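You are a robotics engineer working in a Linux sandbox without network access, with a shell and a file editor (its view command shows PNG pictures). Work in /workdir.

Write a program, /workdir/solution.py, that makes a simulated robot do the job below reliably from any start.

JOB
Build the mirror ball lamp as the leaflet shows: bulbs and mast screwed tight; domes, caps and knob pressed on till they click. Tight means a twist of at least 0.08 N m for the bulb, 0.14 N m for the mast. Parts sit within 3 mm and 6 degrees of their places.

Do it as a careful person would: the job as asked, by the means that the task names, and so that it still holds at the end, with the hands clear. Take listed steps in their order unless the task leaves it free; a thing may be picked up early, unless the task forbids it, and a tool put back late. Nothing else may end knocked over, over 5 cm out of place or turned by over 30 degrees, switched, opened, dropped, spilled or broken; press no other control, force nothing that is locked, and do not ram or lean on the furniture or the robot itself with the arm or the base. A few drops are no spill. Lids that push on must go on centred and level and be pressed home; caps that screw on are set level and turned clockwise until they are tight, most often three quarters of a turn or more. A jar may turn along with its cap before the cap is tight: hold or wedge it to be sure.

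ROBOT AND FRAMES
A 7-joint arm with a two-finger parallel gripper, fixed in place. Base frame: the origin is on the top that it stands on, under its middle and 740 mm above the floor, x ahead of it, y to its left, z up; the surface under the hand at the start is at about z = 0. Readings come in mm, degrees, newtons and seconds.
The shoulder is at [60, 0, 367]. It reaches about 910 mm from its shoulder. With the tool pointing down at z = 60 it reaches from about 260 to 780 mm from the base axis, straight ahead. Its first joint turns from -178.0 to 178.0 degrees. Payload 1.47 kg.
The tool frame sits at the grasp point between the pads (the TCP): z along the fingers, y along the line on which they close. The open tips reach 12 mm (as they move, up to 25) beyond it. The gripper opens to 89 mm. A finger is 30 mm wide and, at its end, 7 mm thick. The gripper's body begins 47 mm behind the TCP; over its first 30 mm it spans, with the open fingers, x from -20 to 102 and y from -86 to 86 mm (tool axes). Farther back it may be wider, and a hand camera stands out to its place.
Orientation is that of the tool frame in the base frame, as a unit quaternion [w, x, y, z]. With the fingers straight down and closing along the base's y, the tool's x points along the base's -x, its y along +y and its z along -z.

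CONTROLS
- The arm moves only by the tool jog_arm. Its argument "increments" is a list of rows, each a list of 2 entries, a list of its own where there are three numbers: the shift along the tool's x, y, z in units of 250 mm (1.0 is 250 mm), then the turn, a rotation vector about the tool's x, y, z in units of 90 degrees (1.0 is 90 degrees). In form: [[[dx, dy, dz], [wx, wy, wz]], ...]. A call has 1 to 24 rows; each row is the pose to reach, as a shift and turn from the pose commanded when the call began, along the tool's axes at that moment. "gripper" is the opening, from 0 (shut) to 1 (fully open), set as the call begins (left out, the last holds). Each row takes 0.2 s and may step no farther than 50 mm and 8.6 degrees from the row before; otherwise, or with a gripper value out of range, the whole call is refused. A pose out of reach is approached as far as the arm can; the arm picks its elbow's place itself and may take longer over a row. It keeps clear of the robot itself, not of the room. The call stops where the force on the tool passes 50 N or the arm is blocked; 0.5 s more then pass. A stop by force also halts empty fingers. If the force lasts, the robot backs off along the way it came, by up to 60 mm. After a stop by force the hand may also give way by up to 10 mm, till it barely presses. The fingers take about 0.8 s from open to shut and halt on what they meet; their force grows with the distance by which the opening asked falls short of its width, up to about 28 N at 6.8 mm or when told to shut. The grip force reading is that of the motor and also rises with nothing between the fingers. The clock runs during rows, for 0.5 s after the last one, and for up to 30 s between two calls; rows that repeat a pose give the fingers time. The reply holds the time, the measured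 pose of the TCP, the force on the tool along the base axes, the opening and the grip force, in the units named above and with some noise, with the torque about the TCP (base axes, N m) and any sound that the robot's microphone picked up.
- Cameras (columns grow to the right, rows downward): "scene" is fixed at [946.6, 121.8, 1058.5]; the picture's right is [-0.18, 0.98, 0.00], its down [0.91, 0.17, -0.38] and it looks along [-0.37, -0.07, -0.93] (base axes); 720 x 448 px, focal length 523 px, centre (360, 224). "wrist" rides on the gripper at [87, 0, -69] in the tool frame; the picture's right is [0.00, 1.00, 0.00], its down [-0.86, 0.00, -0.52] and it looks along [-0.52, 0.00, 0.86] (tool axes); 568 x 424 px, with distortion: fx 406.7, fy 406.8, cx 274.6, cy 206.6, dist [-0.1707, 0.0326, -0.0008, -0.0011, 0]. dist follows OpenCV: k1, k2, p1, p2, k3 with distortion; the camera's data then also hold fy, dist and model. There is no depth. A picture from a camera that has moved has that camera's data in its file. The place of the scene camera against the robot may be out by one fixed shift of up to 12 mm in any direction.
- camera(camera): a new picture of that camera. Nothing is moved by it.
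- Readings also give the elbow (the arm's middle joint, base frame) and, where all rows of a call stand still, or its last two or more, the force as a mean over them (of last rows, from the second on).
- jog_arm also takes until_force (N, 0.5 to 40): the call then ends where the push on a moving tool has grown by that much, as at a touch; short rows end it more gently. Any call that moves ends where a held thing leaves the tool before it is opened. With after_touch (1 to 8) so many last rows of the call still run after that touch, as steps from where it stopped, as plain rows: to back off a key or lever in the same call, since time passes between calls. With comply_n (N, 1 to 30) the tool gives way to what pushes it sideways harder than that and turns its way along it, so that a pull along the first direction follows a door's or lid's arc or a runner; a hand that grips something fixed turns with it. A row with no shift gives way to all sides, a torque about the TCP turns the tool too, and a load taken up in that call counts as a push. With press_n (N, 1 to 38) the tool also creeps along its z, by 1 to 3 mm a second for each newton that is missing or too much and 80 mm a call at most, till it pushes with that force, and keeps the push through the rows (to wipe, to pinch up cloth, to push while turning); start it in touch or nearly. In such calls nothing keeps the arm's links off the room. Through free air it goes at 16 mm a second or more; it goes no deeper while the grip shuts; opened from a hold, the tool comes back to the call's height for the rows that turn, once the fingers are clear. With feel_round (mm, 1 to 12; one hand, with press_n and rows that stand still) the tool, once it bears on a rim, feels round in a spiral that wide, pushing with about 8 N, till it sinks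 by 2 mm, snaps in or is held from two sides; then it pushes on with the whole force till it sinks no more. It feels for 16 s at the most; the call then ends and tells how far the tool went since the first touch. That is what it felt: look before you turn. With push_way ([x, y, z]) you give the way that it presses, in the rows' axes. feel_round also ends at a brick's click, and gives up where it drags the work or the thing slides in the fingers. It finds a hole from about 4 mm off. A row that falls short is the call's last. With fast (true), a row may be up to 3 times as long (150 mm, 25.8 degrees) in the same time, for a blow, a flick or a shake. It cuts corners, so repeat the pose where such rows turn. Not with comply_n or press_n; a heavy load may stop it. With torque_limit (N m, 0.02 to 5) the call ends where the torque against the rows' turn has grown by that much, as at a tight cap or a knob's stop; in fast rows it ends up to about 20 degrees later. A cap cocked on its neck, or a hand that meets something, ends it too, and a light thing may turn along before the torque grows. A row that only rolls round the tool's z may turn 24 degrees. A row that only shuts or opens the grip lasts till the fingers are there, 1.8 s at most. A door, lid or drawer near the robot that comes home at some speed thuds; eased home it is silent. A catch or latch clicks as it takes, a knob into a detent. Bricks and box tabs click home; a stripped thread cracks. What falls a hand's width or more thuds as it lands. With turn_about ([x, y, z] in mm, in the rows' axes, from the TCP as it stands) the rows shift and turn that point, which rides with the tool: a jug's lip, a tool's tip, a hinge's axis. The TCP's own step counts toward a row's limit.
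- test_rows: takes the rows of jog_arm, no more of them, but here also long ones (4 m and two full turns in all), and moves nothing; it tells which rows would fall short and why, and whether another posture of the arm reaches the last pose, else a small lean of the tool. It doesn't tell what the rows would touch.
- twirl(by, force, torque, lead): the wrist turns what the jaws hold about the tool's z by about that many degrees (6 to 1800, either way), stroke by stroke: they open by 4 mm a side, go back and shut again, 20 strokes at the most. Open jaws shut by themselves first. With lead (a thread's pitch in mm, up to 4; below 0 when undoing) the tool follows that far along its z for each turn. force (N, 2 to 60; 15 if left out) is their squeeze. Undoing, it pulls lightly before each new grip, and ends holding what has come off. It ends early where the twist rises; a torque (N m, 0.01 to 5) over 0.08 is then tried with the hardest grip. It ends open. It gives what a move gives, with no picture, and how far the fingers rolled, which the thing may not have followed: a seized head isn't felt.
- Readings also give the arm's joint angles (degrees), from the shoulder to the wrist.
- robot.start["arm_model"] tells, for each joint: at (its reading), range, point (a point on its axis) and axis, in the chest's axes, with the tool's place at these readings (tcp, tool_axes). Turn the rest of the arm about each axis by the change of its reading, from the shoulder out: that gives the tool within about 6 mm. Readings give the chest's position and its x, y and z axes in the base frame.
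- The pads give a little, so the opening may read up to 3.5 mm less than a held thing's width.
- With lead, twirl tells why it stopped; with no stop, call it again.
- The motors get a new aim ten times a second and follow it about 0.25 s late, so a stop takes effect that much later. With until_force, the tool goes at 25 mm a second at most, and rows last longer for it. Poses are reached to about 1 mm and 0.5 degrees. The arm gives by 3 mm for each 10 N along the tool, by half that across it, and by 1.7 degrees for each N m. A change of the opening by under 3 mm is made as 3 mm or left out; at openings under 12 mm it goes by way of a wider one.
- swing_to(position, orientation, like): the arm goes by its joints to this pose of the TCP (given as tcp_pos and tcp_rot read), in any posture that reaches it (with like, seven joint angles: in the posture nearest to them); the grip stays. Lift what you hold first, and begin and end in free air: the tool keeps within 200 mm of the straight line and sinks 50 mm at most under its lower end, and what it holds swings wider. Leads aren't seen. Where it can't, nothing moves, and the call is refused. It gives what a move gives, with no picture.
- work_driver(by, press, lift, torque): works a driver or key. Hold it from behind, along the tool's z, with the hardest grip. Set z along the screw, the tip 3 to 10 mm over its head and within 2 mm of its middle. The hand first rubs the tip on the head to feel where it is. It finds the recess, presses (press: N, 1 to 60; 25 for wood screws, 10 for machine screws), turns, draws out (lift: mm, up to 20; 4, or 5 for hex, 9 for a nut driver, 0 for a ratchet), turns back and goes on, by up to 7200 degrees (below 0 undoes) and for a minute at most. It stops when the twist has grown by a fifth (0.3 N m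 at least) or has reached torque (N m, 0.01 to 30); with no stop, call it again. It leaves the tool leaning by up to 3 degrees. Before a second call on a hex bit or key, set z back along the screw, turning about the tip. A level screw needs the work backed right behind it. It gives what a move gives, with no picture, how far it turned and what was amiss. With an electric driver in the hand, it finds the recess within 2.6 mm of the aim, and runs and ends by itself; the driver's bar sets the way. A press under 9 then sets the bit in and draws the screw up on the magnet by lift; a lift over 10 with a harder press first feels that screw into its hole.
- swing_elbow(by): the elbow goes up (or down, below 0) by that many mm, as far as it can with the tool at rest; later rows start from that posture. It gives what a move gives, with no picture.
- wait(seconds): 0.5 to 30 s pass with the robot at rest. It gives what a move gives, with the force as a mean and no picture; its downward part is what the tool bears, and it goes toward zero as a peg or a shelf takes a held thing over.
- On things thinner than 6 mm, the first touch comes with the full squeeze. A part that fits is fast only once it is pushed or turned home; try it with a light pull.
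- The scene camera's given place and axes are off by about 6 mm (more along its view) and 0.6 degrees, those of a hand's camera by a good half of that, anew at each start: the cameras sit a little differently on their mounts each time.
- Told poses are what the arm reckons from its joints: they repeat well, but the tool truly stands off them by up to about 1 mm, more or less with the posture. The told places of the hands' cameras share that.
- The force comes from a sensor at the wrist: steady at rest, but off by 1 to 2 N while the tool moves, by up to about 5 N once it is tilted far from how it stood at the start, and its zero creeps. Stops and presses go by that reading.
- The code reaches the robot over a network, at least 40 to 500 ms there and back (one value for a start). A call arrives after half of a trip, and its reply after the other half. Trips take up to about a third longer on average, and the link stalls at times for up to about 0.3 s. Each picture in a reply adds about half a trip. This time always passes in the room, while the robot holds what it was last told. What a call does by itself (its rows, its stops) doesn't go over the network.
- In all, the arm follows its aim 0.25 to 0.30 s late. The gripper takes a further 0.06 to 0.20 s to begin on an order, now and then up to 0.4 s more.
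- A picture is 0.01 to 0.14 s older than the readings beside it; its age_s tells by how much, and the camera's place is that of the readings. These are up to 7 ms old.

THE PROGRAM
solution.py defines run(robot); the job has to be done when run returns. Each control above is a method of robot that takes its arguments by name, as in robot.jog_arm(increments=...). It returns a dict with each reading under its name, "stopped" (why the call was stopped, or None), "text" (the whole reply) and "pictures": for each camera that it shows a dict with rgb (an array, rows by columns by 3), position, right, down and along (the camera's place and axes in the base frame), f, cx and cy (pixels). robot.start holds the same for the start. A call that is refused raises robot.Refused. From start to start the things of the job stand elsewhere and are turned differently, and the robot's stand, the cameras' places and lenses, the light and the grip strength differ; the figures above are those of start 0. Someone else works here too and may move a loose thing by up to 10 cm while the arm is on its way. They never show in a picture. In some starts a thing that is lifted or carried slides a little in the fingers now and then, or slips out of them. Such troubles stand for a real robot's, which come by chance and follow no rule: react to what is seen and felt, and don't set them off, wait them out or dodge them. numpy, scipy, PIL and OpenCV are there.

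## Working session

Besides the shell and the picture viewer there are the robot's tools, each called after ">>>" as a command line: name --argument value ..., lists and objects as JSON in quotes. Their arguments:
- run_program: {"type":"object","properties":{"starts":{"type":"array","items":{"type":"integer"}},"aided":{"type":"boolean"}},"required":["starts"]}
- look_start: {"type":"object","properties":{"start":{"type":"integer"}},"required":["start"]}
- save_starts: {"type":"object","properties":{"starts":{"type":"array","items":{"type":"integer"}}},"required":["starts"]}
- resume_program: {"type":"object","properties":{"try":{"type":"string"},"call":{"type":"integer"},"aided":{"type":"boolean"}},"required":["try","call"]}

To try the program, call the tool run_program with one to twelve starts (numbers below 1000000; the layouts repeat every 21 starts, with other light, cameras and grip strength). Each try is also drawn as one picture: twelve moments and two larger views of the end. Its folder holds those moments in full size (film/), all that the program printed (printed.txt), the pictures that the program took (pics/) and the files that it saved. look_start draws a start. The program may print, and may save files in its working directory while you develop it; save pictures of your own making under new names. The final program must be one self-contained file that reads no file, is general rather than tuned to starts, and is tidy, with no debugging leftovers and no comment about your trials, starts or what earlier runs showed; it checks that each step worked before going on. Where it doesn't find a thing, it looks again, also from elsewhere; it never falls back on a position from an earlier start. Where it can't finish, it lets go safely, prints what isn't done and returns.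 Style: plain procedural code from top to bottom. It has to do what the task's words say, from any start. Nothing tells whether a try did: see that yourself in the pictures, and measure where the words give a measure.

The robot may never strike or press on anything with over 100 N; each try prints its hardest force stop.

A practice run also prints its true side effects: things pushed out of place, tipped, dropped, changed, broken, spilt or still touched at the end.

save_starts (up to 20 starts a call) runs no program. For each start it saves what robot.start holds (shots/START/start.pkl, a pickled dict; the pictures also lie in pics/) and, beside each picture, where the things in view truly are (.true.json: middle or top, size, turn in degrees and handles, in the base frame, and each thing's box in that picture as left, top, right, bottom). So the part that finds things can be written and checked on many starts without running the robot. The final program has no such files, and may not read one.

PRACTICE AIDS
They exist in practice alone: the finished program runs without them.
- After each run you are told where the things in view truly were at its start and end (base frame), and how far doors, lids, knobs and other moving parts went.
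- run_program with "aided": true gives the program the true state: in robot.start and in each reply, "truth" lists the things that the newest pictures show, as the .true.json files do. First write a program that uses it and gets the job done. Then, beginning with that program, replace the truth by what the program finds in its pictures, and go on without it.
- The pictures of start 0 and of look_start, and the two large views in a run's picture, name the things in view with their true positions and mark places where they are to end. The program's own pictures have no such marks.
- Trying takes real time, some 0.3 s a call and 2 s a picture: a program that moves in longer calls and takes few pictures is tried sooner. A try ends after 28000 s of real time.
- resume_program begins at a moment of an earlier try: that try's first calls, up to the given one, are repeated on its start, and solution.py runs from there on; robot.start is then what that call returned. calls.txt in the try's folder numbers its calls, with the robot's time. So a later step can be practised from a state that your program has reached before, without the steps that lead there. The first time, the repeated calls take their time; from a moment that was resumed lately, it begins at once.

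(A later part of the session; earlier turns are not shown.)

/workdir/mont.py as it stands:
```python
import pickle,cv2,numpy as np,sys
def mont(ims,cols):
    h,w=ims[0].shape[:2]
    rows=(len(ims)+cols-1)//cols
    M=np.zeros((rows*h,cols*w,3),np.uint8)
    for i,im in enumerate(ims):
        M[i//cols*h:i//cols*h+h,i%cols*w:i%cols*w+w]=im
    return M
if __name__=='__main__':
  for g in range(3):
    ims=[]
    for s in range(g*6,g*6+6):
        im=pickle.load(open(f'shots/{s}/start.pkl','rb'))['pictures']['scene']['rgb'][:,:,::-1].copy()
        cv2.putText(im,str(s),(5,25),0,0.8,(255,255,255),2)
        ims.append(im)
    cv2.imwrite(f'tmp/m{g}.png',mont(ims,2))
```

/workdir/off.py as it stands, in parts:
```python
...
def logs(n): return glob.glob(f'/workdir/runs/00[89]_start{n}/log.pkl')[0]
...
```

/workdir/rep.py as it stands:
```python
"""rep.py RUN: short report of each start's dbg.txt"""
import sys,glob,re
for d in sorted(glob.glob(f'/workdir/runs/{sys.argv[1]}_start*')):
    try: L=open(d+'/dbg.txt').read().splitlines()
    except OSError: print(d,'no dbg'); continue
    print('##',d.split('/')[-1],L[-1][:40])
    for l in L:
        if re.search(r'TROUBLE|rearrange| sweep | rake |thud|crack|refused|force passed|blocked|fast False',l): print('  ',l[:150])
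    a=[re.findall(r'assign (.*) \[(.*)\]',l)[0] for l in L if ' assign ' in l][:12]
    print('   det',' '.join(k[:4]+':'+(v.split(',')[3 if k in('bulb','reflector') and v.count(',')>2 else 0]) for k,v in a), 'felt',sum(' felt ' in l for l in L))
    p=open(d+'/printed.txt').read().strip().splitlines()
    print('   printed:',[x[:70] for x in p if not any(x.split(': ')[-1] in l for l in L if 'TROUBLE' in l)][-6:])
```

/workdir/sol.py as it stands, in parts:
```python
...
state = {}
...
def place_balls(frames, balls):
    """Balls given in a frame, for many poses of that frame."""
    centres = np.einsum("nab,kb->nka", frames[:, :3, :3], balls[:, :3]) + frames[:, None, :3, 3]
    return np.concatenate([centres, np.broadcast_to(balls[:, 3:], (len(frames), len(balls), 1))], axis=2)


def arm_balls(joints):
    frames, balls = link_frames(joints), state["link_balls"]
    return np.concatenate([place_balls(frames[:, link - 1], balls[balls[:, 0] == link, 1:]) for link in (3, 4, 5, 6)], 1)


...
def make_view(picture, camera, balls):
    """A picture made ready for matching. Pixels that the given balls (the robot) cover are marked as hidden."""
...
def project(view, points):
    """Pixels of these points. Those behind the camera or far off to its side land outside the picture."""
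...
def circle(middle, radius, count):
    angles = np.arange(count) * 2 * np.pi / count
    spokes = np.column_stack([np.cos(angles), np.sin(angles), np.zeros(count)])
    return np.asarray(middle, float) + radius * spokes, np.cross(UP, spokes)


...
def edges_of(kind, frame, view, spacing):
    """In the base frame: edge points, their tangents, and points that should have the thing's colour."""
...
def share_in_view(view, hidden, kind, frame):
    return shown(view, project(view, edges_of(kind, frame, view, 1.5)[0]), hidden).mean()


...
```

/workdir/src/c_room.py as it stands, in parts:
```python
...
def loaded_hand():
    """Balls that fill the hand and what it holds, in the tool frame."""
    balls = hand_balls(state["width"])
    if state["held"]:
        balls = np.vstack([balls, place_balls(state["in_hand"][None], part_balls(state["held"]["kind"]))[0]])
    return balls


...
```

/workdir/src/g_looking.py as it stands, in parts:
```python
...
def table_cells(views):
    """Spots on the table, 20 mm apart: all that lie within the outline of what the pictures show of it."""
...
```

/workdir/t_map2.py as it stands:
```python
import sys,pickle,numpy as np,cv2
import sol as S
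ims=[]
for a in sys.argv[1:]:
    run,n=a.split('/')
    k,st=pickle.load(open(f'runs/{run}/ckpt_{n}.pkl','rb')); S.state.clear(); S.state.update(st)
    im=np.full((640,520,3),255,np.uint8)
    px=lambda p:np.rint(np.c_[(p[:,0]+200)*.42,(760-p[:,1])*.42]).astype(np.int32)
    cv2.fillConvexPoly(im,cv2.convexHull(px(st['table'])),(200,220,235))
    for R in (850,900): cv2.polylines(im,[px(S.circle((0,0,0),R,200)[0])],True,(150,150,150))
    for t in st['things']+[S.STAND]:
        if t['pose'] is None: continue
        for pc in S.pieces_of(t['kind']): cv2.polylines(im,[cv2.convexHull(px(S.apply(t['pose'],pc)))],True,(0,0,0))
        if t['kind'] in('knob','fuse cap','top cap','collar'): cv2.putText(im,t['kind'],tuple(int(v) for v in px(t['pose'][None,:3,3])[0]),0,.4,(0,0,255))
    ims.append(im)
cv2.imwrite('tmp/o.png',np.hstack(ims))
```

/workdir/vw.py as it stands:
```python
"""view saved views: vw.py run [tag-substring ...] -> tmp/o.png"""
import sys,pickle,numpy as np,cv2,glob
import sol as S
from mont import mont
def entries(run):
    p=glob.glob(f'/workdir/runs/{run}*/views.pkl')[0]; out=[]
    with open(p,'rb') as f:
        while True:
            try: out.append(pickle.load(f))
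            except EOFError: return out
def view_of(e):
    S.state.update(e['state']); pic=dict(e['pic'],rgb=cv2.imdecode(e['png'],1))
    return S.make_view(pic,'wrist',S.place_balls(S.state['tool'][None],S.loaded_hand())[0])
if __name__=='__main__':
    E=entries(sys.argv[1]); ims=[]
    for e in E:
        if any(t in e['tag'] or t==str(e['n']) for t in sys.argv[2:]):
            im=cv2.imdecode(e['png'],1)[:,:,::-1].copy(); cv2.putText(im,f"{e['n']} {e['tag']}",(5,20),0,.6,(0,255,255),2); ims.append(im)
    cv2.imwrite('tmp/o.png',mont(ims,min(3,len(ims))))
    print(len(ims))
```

```bash
cd /workdir; sed -i "s/r'TROUBLE|rearrange| sweep | rake |thud|crack|refused|force passed|blocked|fast False'/r'TROUBLE| sweep |thud|crack|refused [012]|force passed|blocked|leant|leans'/" rep.py; python3 rep.py 027 | grep -v printed
```

```text
## 027_start74 703|1604 checkpoint end
   233|426 TROUBLE there is no way to set the bulb down
   248|455 TROUBLE the bulb is not where it was
   det blue:0.42 gree:0.66 yell:0.61 red :0.71 ball:0.75 fuse:0.87 coll:0.91 top :0.93 mast:0.63 bulb:0.83 refl:0.84 knob:0.77 felt 1
## 027_start75 686|1568 checkpoint end
   305|756 TROUBLE the fingers met something on their way to the part
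   517|1284 TROUBLE the fingers met something on their way to the part
   det blue:0.49 gree:0.67 yell:0.67 red :0.81 ball:0.72 fuse:0.88 coll:0.93 top :0.91 mast:0.6 bulb:0.74 refl:0.83 knob:0.87 felt 2
## 027_start76 158|311 checkpoint end
   41|85 TROUBLE the fuse is not where it was
   49|100 TROUBLE the fuse is not where it was
   56|115 TROUBLE the fuse is not where it was
   65|132 TROUBLE the fuse is not where it was
   74|154 TROUBLE the fuse is not where it was
   82|171 TROUBLE the fuse is not where it was
   93|194 TROUBLE the fuse is not where it was
   101|208 TROUBLE the fuse is not where it was
   109|226 TROUBLE the fuse is not where it was
   118|242 TROUBLE the fuse is not where it was
   126|259 TROUBLE the fuse is not where it was
   133|271 swing refused 2 [100.9,-10.8,2.6,91.6,-11.0,71.4,145.6] [103.4,-10.0,0.0,85.0,0.0,70.0,146.0] it found no way there; nothing moved
   135|272 swing refused 1 [101.0,-10.3,2.3,88.0,-5.3,71.0,145.7] [103.4,-10.0,0.0,85.0,0.0,70.0,146.0] it found no way there; nothing moved
   137|273 swing refused 0 [101.0,-10.0,2.3,86.4,-2.7,70.7,146.0] [103.4,-10.0,0.0,85.0,0.0,70.0,146.0] it found no way there; nothing moved
   137|273 TROUBLE the arm can't swing there: it found no way there; nothing moved
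   149|294 TROUBLE the fuse is not where it was
   158|311 TROUBLE the fuse is not where it was
   det blue:0.32 gree:0.54 yell:0.47 red :0.62 ball:0.74 fuse:0.76 coll:0.7 top :0.83 mast:0.57 bulb:0.78 refl:0.65 knob:0.64 felt 0
## 027_start77 664|1555 checkpoint end
   173|333 TROUBLE the fingers did not close on the reflector
   det blue:0.65 gree:0.57 yell:0.6 red :0.53 ball:0.67 fuse:0.84 coll:0.8 top :0.87 mast:0.69 bulb:0.72 refl:0.78 knob:0.85 felt 0
## 027_start84 759|1507 checkpoint end
   367|844 TROUBLE there is no way to take the mast
   471|1080 TROUBLE a move was stopped: stopped in row 4: the held thing left the tool; the commanded pose is now the measured one
   472|1083 TROUBLE the blue dome slipped out of the fingers
   det blue:0.63 gree:0.64 yell:0.71 red :0.82 ball:0.63 fuse:0.83 coll:0.86 top :0.93 mast:0.53 bulb:0.72 refl:0.8 knob:0.83 felt 2
## 027_start93 637|1420 checkpoint end
   det blue:0.48 gree:0.55 yell:0.58 red :0.55 ball:0.66 fuse:0.91 coll:0.9 top :0.93 mast:0.53 bulb:0.75 refl:0.77 knob:0.86 felt 1
## 027_start94 56|127    . z 87.6 F [0.1,0.3,0.2] T [0.
   54|114 TROUBLE the lamp is not to be seen
   54|114 TROUBLE there is no way to set the fuse down
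   54|114 TROUBLE there is no way to set the fuse down
   54|114 TROUBLE there is no way to set the fuse down
   54|114 TROUBLE there is no way to set the fuse down
   54|114 TROUBLE there is no way to set the fuse down
   54|114 TROUBLE there is no way to set the fuse down
   54|114 TROUBLE there is no way to set the fuse down
   54|114 TROUBLE there is no way to set the fuse down
   54|114 TROUBLE there is no way to set the fuse down
   54|114 TROUBLE there is no way to set the fuse down
   54|114 TROUBLE there is no way to set the fuse down
   54|114 TROUBLE there is no way to set the fuse down
   54|114 TROUBLE there is no way to set the fuse down
   det blue:0.6 gree:0.53 yell:0.46 red :0.6 ball:0.55 fuse:0.87 coll:0.67 top :0.66 mast:0.66 bulb:0.5 refl:0.61 knob:0.7 felt 0
```

```bash
cd /workdir; cut -c1-170 runs/027_start94/dbg.txt | grep -v "checkpoint trouble\|no way to set" | tail -n +13 | head -24; echo; cut -c1-170 runs/027_start76/dbg.txt | grep -v "checkpoint trouble" | sed -n 13,24p; python3 t_map2.py 027_start94/$(grep -m1 "before 0" runs/027_start94/dbg.txt | cut -d'|' -f1) 027_start76/$(grep -m1 "before 0" runs/027_start76/dbg.txt | cut -d'|' -f1)
```

```text
30|43 assign knob [0.7,0.46]
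30|43 checkpoint before 0 fuse
30|43 ===== fuse c3.2/sl-0/tilt0/o18 657.8
33|77 rack [-4.7,0.4,-0.6] [0.88,0.71,0.95]
33|77 fuse [-0.1,0.39,0.14] [0.51,0.32,1.0]
40|86 grip fuse 5.9 expected 6.2 F [0.2,-0.5,-0.1]
41|88 carry 0.94
44|92 lamp [-0.07,0.92,0.15] edges 0.03 share 0.67 3
46|94 lamp [-2.2,0.4,0.2] edges 0.43 share 1.0 3
48|99 lamp [3.2,1.7,-1.1] edges 0.43 share 1.0 3
50|102 lamp [1.7,-2.9,1.0] edges 0.49 share 1.0 3
52|110 lamp [-1.4,-2.2,-1.9] edges 0.35 share 1.0 3
54|114 lamp [0.6,2.6,0.6] edges 0.48 share 1.0 3
54|114 TROUBLE the lamp is not to be seen
54|114 carry inf
54|114 carry inf
54|114 carry inf
54|114 carry inf
54|114 carry inf
54|114 carry inf
54|114 carry inf
54|114 carry inf
54|114 carry inf
54|114 carry inf

31|44 checkpoint before 0 fuse
31|44 ===== fuse c4.6/sl-20/tilt20/o18 462.0
36|77 rack [-0.33,0.14,-0.02] [0.01,0.48,0.54]
41|85 TROUBLE the fuse is not where it was
41|85 ===== fuse c4.5/sl-20/tilt20/o18 459.6
44|92 rack [-1.0,0.7,-0.1] [0.05,0.47,0.54]
49|100 TROUBLE the fuse is not where it was
49|100 ===== fuse c5.0/sl-20/tilt20/o18 266.5
52|109 rack [-0.1,1.2,-0.1] [0.08,0.44,0.52]
56|115 TROUBLE the fuse is not where it was
56|115 ===== fuse c4.7/sl-20/tilt20/o18 491.1
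59|124 rack [0.4,-1.3,0.1] [0.03,0.47,0.64]
```

View /workdir/tmp/o.png

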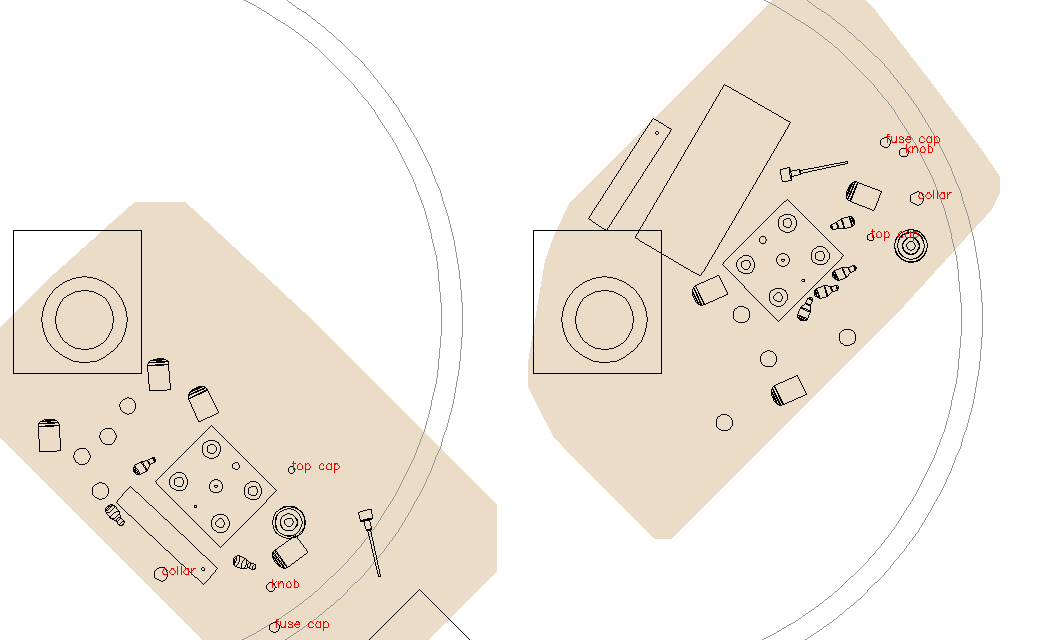

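```bash
cd /workdir; ls runs/027_start94/pics | head -8; cat > t_sv.py <<'EOF'
import sys
from vw import *
run=sys.argv[1]; E=[e for e in entries(run) if e['n']<=int(sys.argv[2])]
ims=[cv2.resize(cv2.imread(p),(426,265)) for p in sorted(glob.glob(f'runs/{run}/pics/*scene.png'))[:2]]
ims=[np.pad(i,((0,53),(0,0),(0,0))) for i in ims]
for e in E:
    im=cv2.resize(cv2.imdecode(e['png'],1)[:,:,::-1],(426,318),interpolation=cv2.INTER_AREA); cv2.putText(im,str(e['n']),(5,20),0,.6,(0,255,255),2); ims.append(im)
cv2.imwrite('tmp/o.png',mont(ims,4))
EOF
python3 t_sv.py 027_start94 30; grep -n "stopped\|50 N" runs/027_start94/dbg.txt | head -3 | cut -c1-200; head -32 runs/027_start94/calls.txt | tr '\n' ';'
```

```text
000_scene.json
000_scene.png
000_wrist.json
000_wrist.png
003_wrist.json
003_wrist.png
007_wrist.json
007_wrist.png
1:22|31    . z 267.9 F [3.0,7.5,12.0] T [-0.29,-0.21,0.16] w 82.8 {'stopped': 'the force on the tool passed its limit at 50 N (the readings are from after the stop)'}
69:56|127    . z 87.6 F [0.1,0.3,0.2] T [0.01,0.01,0.0] w 5.9 {'stopped': 'row 23: touch'}
1 1.3 s jog_arm;2 4.5 s swing_to;3 4.5 s camera;4 5.8 s swing_to;5 7.7 s swing_to;6 7.7 s camera;7 9.2 s swing_to;8 11.5 s swing_to;9 13.1 s swing_to;10 13.2 s camera;11 14.8 s swing_to;12 14.9 s camera;13 17.4 s swing_to;14 19.0 s swing_to;15 19.1 s camera;16 21.0 s swing_to;17 23.7 s swing_to;18 25.6 s swing_to;19 25.7 s camera;20 25.9 s camera;21 29.7 s swing_to;22 31.1 s swing_to;23 32.9 s swing_to;24 32.9 s camera;25 35.2 s swing_to;26 35.3 s camera;27 39.0 s swing_to;28 39.0 s camera;29 42.6 s swing_to;30 42.7 s camera;31 74.8 s jog_arm;32 76.8 s swing_to;
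```

View /workdir/tmp/o.png

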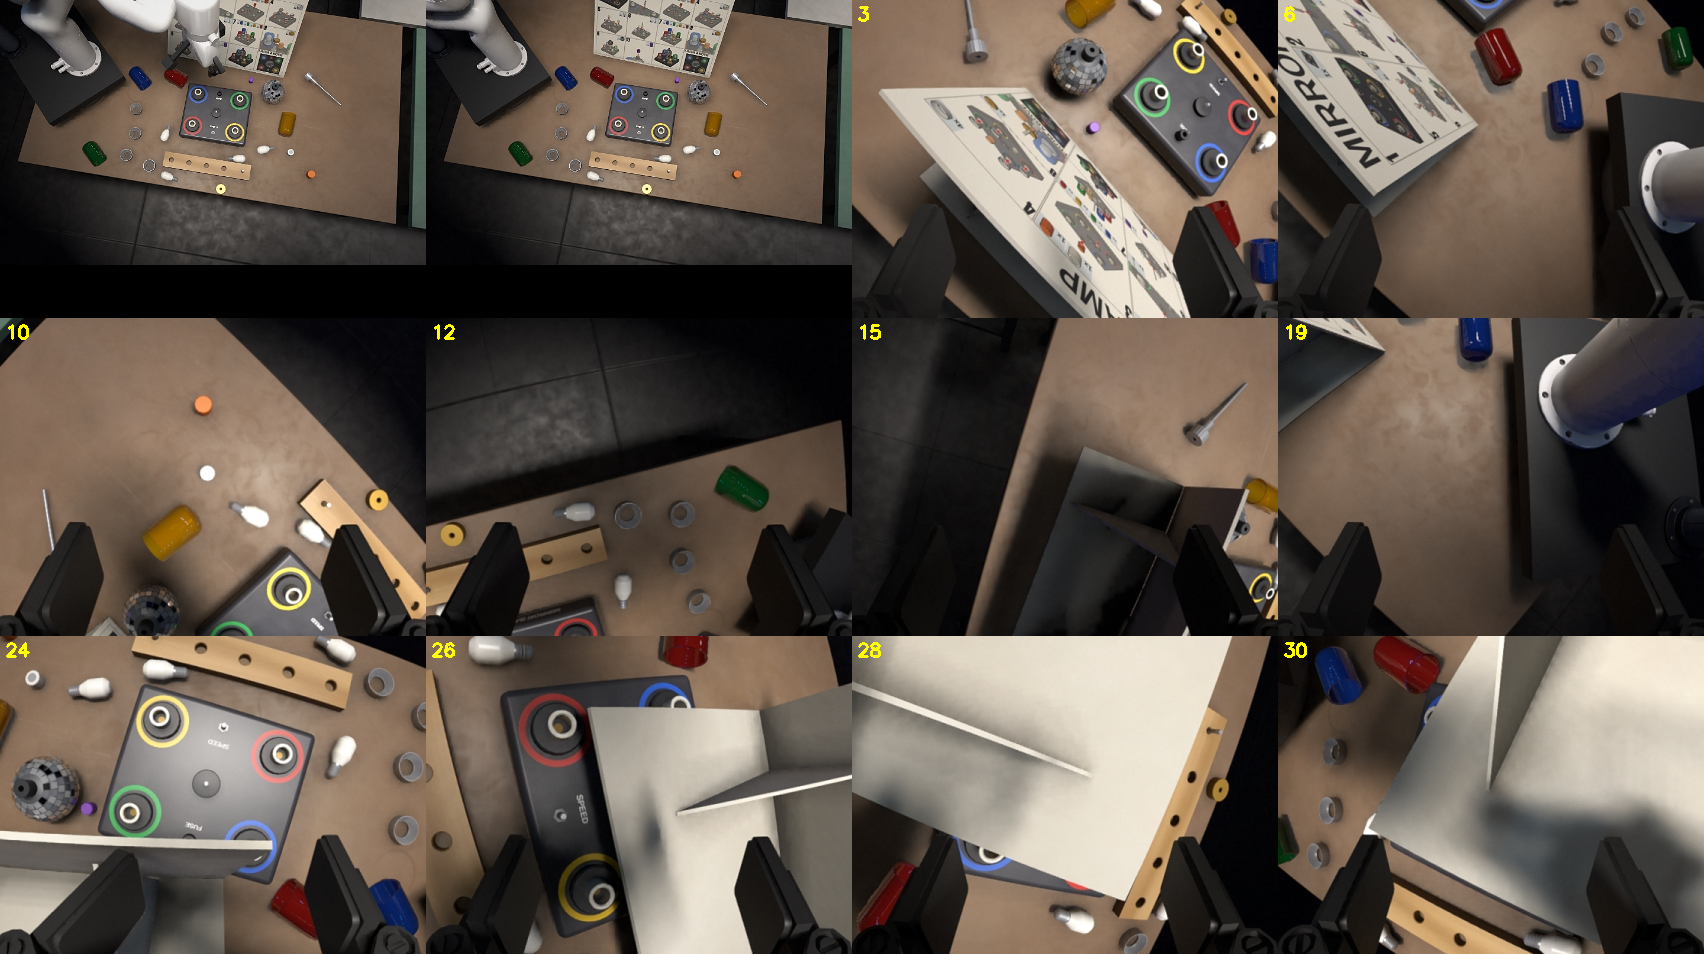

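```bash
cd /workdir; cat > big_data.py <<'EOF'
"""Collects the survey pictures of all runs into tmp/sv/N.pkl"""
import os,json
from vw import *
os.makedirs('tmp/sv',exist_ok=True)
for d in sorted(glob.glob('runs/0[2-9]*_start*')):
    run=d.split('/')[1]; n=int(run.split('start')[1])
    sp=sorted(glob.glob(d+'/pics/*scene.png'))
    if os.path.exists(f'tmp/sv/{run}.pkl') or len(sp)<2 or not os.path.exists(d+'/views.pkl') or int(run[:3])<22: continue
    k=int(os.path.basename(sp[1])[:3])
    if k>45: continue
    E=[]
    with open(d+'/views.pkl','rb') as f:
        while len(E)<22:
            try: E.append(pickle.load(f))
            except EOFError: break
    sv=[e for e in E if e['n']<k]; cl=[e for e in E if e['n']>k][:4]
    if not sv or len(cl)<4: continue
    later=[e for e in E if e['n']>k][4:5]
    pickle.dump(dict(n=n,sv=sv,cl=cl,scene=(json.load(open(sp[1][:-3]+'json')),cv2.imencode('.png',cv2.imread(sp[1]))[1]),mount=later[0]['state']['camera_mount'] if later else None,
        found={t['kind']:t['pose'] for t in later[0]['state']['things'][:3]} if later else None),open(f'tmp/sv/{run}.pkl','wb'))
print(len(os.listdir('tmp/sv')))
EOF
python3 big_data.py; cat runs/027_start94/pics/020_scene.json | head -c 600; echo; cat > big.py <<'EOF'
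from vw import *
import os
def load(run,close=False):
    D=pickle.load(open(f'tmp/sv/{run}.pkl','rb'))
    views=[view_of(e) for e in D['sv']]; e=D['sv'][-1]
    j,png=D['scene']; pic=dict(j,rgb=cv2.imdecode(png,1)[:,:,::-1])
    balls=np.vstack([S.place_balls(e['tool'][None],S.loaded_hand())[0],S.arm_balls(e['joints'][None])[0]])
    scene=S.make_view(pic,'scene',balls); table=S.table_cells(views+[scene])
    cl=[view_of(e) for e in D['cl']] if close else []
    S.state['table']=table
    if close and D['mount'] is not None:
        S.state['camera_mount']=D['mount']
        for v in views+cl: v['pose']=v['tool']@D['mount']
    return D,views,scene,cl
RUNS=sorted(p[:-4] for p in os.listdir('tmp/sv'))
if __name__=='__main__':
    for r in sorted(RUNS,key=lambda r:int(r.split('start')[1])%21):
        D=pickle.load(open(f'tmp/sv/{r}.pkl','rb'))
        if D['found']: print(D['n']%21,r,*[(k[:4],*F[:2,3].round().astype(int).tolist(),int(np.degrees(np.arctan2(F[1,0],F[0,0])))) for k,F in D['found'].items()])
EOF
python3 big.py
```

```text
20

0 022_start21 ('lamp', 519, 152, 48) ('rack', 679, 96, 44) ('leaf', 341, 312, 44)
0 026_start63 ('lamp', 520, 153, 48) ('rack', 681, 97, 44) ('leaf', 344, 300, 45)
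0 027_start84 ('lamp', 517, 152, 48) ('rack', 678, 97, 44) ('leaf', 351, 313, 44)
1 023_start43 ('lamp', 494, 141, 45) ('rack', 699, 99, 44) ('leaf', 395, 344, 37)
2 026_start65 ('lamp', 480, 188, -139) ('rack', 627, 6, 50) ('leaf', 344, 285, 54)
3 023_start45 ('lamp', 318, -371, 86) ('rack', 475, -235, 89) ('leaf', 113, -445, 91)
4 023_start46 ('lamp', 456, 79, 150) ('rack', 665, -8, 44) ('leaf', 343, 228, 47)
6 026_start69 ('lamp', 460, 177, 44) ('rack', 652, 144, 47) ('leaf', 376, 348, 42)
7 023_start49 ('lamp', 523, 72, -34) ('rack', 737, -6, 44) ('leaf', 360, 147, 42)
8 026_start71 ('lamp', 495, 141, 45) ('rack', 707, 114, 41) ('leaf', 396, 359, 43)
9 026_start72 ('lamp', 460, 106, 44) ('rack', 676, 121, 48) ('leaf', 362, 315, 51)
9 027_start93 ('lamp', 459, 105, 44) ('rack', 676, 120, 49) ('leaf', 349, 301, 50)
10 026_start73 ('lamp', 318, -390, -45) ('rack', 276, -595, -45) ('leaf', 449, -259, -48)
10 027_start94 ('lamp', 313, -397, -45) ('rack', 278, -594, -43) ('leaf', 776, -920, 45)
11 027_start74 ('lamp', 530, -35, 134) ('rack', 572, 171, 134) ('leaf', 431, -243, 128)
12 027_start75 ('lamp', 413, 162, 45) ('rack', 630, 99, 45) ('leaf', 316, 254, 52)
13 022_start34 ('lamp', 424, 142, 45) ('rack', 630, 99, 45) ('leaf', 336, 291, 59)
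13 027_start76 ('lamp', 425, 141, 44) ('rack', -15, 245, -123) ('leaf', 335, 286, 59)
14 027_start77 ('lamp', 468, 203, 135) ('rack', 670, 137, 46) ('leaf', 277, 327, 37)
17 022_start38 ('lamp', 388, 106, 45) ('rack', 586, 73, 45) ('leaf', 234, 335, 33)cat: runs/027_start94/pics/020_scene.json: No such file or directory
```

```bash
cd /workdir; cat off.py t_big.py | cut -c1-220; ls runs/027_start94/pics | grep scene; ls tmp/sv | tr '\n' ' '; ls -d runs/023_start4[2478]/* | head -20 | tr '\n' ' '
```

```text
"""Offline helpers: rebuild views from logs."""
import pickle,glob,json,sys,time,numpy as np,cv2
import sol as S
from mont import mont
class R: pass
def load(path):
    L=pickle.load(open(path,'rb')); r=R(); r.start=L[0]; S.begin(r); return L
def logs(n): return glob.glob(f'/workdir/runs/00[89]_start{n}/log.pkl')[0]
def view_of(e):
    S.state.update(tool=e['tool'],joints=e['joints'],width=e.get('width',88.9))
    balls=S.place_balls(e['tool'][None],S.hand_balls(S.state['width']))[0]
    if e['tag']=='scene': return S.make_view(e['pic'],'scene',np.vstack([balls,S.arm_balls(e['joints'][None])[0]]))
    return S.make_view(e['pic'],'wrist',balls)
def truth(L):
    out=[]
    for t in L[0].get('truth',[])+[t for e in L[1:] for t in e.get('truth',[])]:
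        if not any(o['name']==t['name'] and np.linalg.norm(np.subtract(o['centre'],t['centre']))<3 for o in out): out.append(t)
    return out
PAL=dict(red=(0,0,255),orange=(0,128,255),yellow=(0,255,255),green=(0,255,0),blue=(255,0,0),purple=(255,0,200),grey=(200,200,200))
def colour_picture(v,names=PAL):
    im=np.zeros(v['rgb'].shape,np.float32)
    for k in names: im+=v['colours'][k][...,None]*np.array(PAL.get(k,(255,255,255)))
    im[v['hidden']]*=0.4; im[v['hidden']]+=30
    return np.clip(im,0,255).astype(np.uint8)
def draw(v,things,scale=1,im=None,col=(0,255,0)):
    if im is None: im=cv2.resize(v['rgb'][:,:,::-1],None,fx=scale,fy=scale,interpolation=cv2.INTER_CUBIC)
    for kind,T in things:
        if T is None: continue
        for p in S.project(v,S.edges_of(kind,T,v,3 if scale<2 else 1.5)[0]):
            x,y=np.rint((p+.5)*scale-.5).astype(int)
            if 0<=x<im.shape[1] and 0<=y<im.shape[0]: im[y:y+2,x:x+2]=col
    return im
from off import *
FUSE={5:(680,116),10:(276,-594),18:(700,170),20:(615,-325)}
for n in map(int,sys.argv[1:]):
    L=load(logs(n)); t0=time.time()
    S.state['cast']['wrist']=S.colour_cast([e['pic'] for e in L[1:] if e['tag']=='survey'])
    V=[view_of(e) for e in L[1:] if e['tag']=='survey']; C=[view_of(e) for e in L[1:] if e['tag']=='calib']
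    sc=view_of([e for e in L[1:] if e['tag']=='scene'][0])
    S.state['table']=S.table_cells(V+[sc]); t1=time.time()
    out={}
    out['lamp']=S.locate_big(V,'lamp')
    tr=truth(L); lamp=[t for t in tr if t['name']=='lamp base'][0]; fu=FUSE.get(n) or [t for t in tr if t['name']=='fuse'][0]['centre'][:2]
    e0=out['lamp'][0][:2,3]-lamp['centre'][:2]
    T=S.calibrate(V+C,out['lamp'][0])
    for k in('rack','leaflet'):
        out[k]=S.locate_big(V+C+([sc] if k=='leaflet' else []),k)
    m=S.inverse(S.state['told_mount'])@S.state['camera_mount']
    res=np.concatenate([o[w>.5] for v in C for _,_,o,w in [S.offsets_of(v,'lamp',T,2)]])
    print(n,'sc',[round(float(out[k][1]),2) for k in out],'err',e0.round(1),'cal',(T[:3,3]-[*lamp['centre'][:2],0]).round(1),'yaw',round(np.degrees(np.arctan2(T[1,0],T[0,0]))-lamp['yaw'],1),'fuse',S.apply(S.inverse(out['
    out['lamp']=(T,0)
    pickle.dump((out,S.state['camera_mount'],S.state['table']),open(f'tmp/big{n}.pkl','wb'))
    cv2.imwrite(f'tmp/big{n}.png',draw(sc,[(k,out[k][0]) for k in out],col=(0,0,255)))
000_scene.json
000_scene.png
024_scene.json
024_scene.png
022_start21.pkl 022_start34.pkl 022_start38.pkl 023_start43.pkl 023_start45.pkl 023_start46.pkl 023_start49.pkl 026_start63.pkl 026_start65.pkl 026_start69.pkl 026_start71.pkl 026_start72.pkl 026_start73.pkl 027_start74.pkl 027_start75.pkl 027_start76.pkl 027_start77.pkl 027_start84.pkl 027_start93.pkl 027_start94.pkl runs/023_start42/dbg.txt runs/023_start42/pics runs/023_start42/printed.txt runs/023_start42/solution.py runs/023_start42/views.pkl runs/023_start44/dbg.txt runs/023_start44/pics runs/023_start44/printed.txt runs/023_start44/solution.py runs/023_start44/views.pkl runs/023_start47/calls.txt runs/023_start47/ckpt_1006.pkl runs/023_start47/ckpt_1030.pkl runs/023_start47/ckpt_1051.pkl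 runs/023_start47/ckpt_1085.pkl runs/023_start47/ckpt_452.pkl runs/023_start47/ckpt_480.pkl runs/023_start47/ckpt_512.pkl runs/023_start47/ckpt_515.pkl runs/023_start47/ckpt_552.pkl 
```

```bash
cd /workdir; rm tmp/sv/*; python3 - <<'EOF'
import re
s=open('big_data.py').read()
s=s.replace("""    k=int(os.path.basename(sp[1])[:3])
    if k>45: continue
""","")
s=s.replace("""    sv=[e for""","""    if not os.path.exists(d+'/calls.txt') or not E or E[0]['n']>8: continue
    k=[int(l.split()[0]) for l in open(d+'/calls.txt') if l.split()[-1]=='camera' and int(l.split()[0]) not in [e['n'] for e in E]][0]
    sv=[e for""")
s+='''
import off
for n in range(21):
    if os.path.exists(f'tmp/sv/009_start{n}.pkl') or not glob.glob(f'runs/00[89]_start{n}/log.pkl'): continue
    L=off.load(off.logs(n)); out,mount,_=pickle.load(open(f'tmp/big{n}.pkl','rb'))
    conv=lambda e:dict(pic={k:v for k,v in e['pic'].items() if k!='rgb'},png=cv2.imencode('.png',e['pic']['rgb'])[1],tool=e['tool'],joints=e['joints'],n=0,state=dict(S.state,tool=e['tool'],joints=e['joints'],width=88.9))
    sc=[e for e in L[1:] if e['tag']=='scene'][0]['pic']
    pickle.dump(dict(n=n,sv=[conv(e) for e in L[1:] if e['tag']=='survey'],cl=[conv(e) for e in L[1:] if e['tag']=='calib'],scene=({k:v for k,v in sc.items() if k!='rgb'},cv2.imencode('.png',sc['rgb'][:,:,::-1].copy())[1]),mount=mount,found={k:out[k][0] for k in out}),open(f'tmp/sv/009_start{n}.pkl','wb'))
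'''
open('big_data.py','w').write(s)
EOF
python3 big_data.py; ls tmp/sv | wc -l; cat > t_maps.py <<'EOF'
from big import *
ims=[]
for a in sys.argv[1:]:
    r,c=a.split('/'); D,V,sc,cl=load(r,True)
    for i in (V+[sc] if c=='paper' else V+cl):
        pass
    vs=V+[sc] if c=='paper' else V+cl; es=D['sv']+([None] if c=='paper' else D['cl']); F=D['found']['leaflet'] if c=='paper' else pickle.load(open('tmp/sv/022_start34.pkl','rb'))['found']['rack']
    if c=='paper': F=pickle.load(open('tmp/sv/026_start73.pkl','rb'))['found']['leaflet']
    k='leaflet' if c=='paper' else 'rack'
    for v,e in sorted(zip(vs,es),key=lambda p:-S.share_in_view(p[0],p[0]['hidden'],k,F))[:3]:
        im=cv2.imdecode(D['scene'][1],1) if e is None else cv2.imdecode(e['png'],1)[:,:,::-1].copy()
        m=np.repeat((v['colours'][c]*255).astype(np.uint8)[...,None],3,2)
        for p in S.project(v,S.edges_of(k,F,v,1.5)[0]): cv2.circle(m,(int(p[0]),int(p[1])),1,(0,0,255),-1)
        ims.append(np.vstack([cv2.resize(x,(284,212),interpolation=cv2.INTER_AREA) for x in (im,m)]))
cv2.imwrite('tmp/o.png',np.hstack(ims))
EOF
python3 t_maps.py 027_start94/paper 027_start76/wood
```

```text
21
41
```

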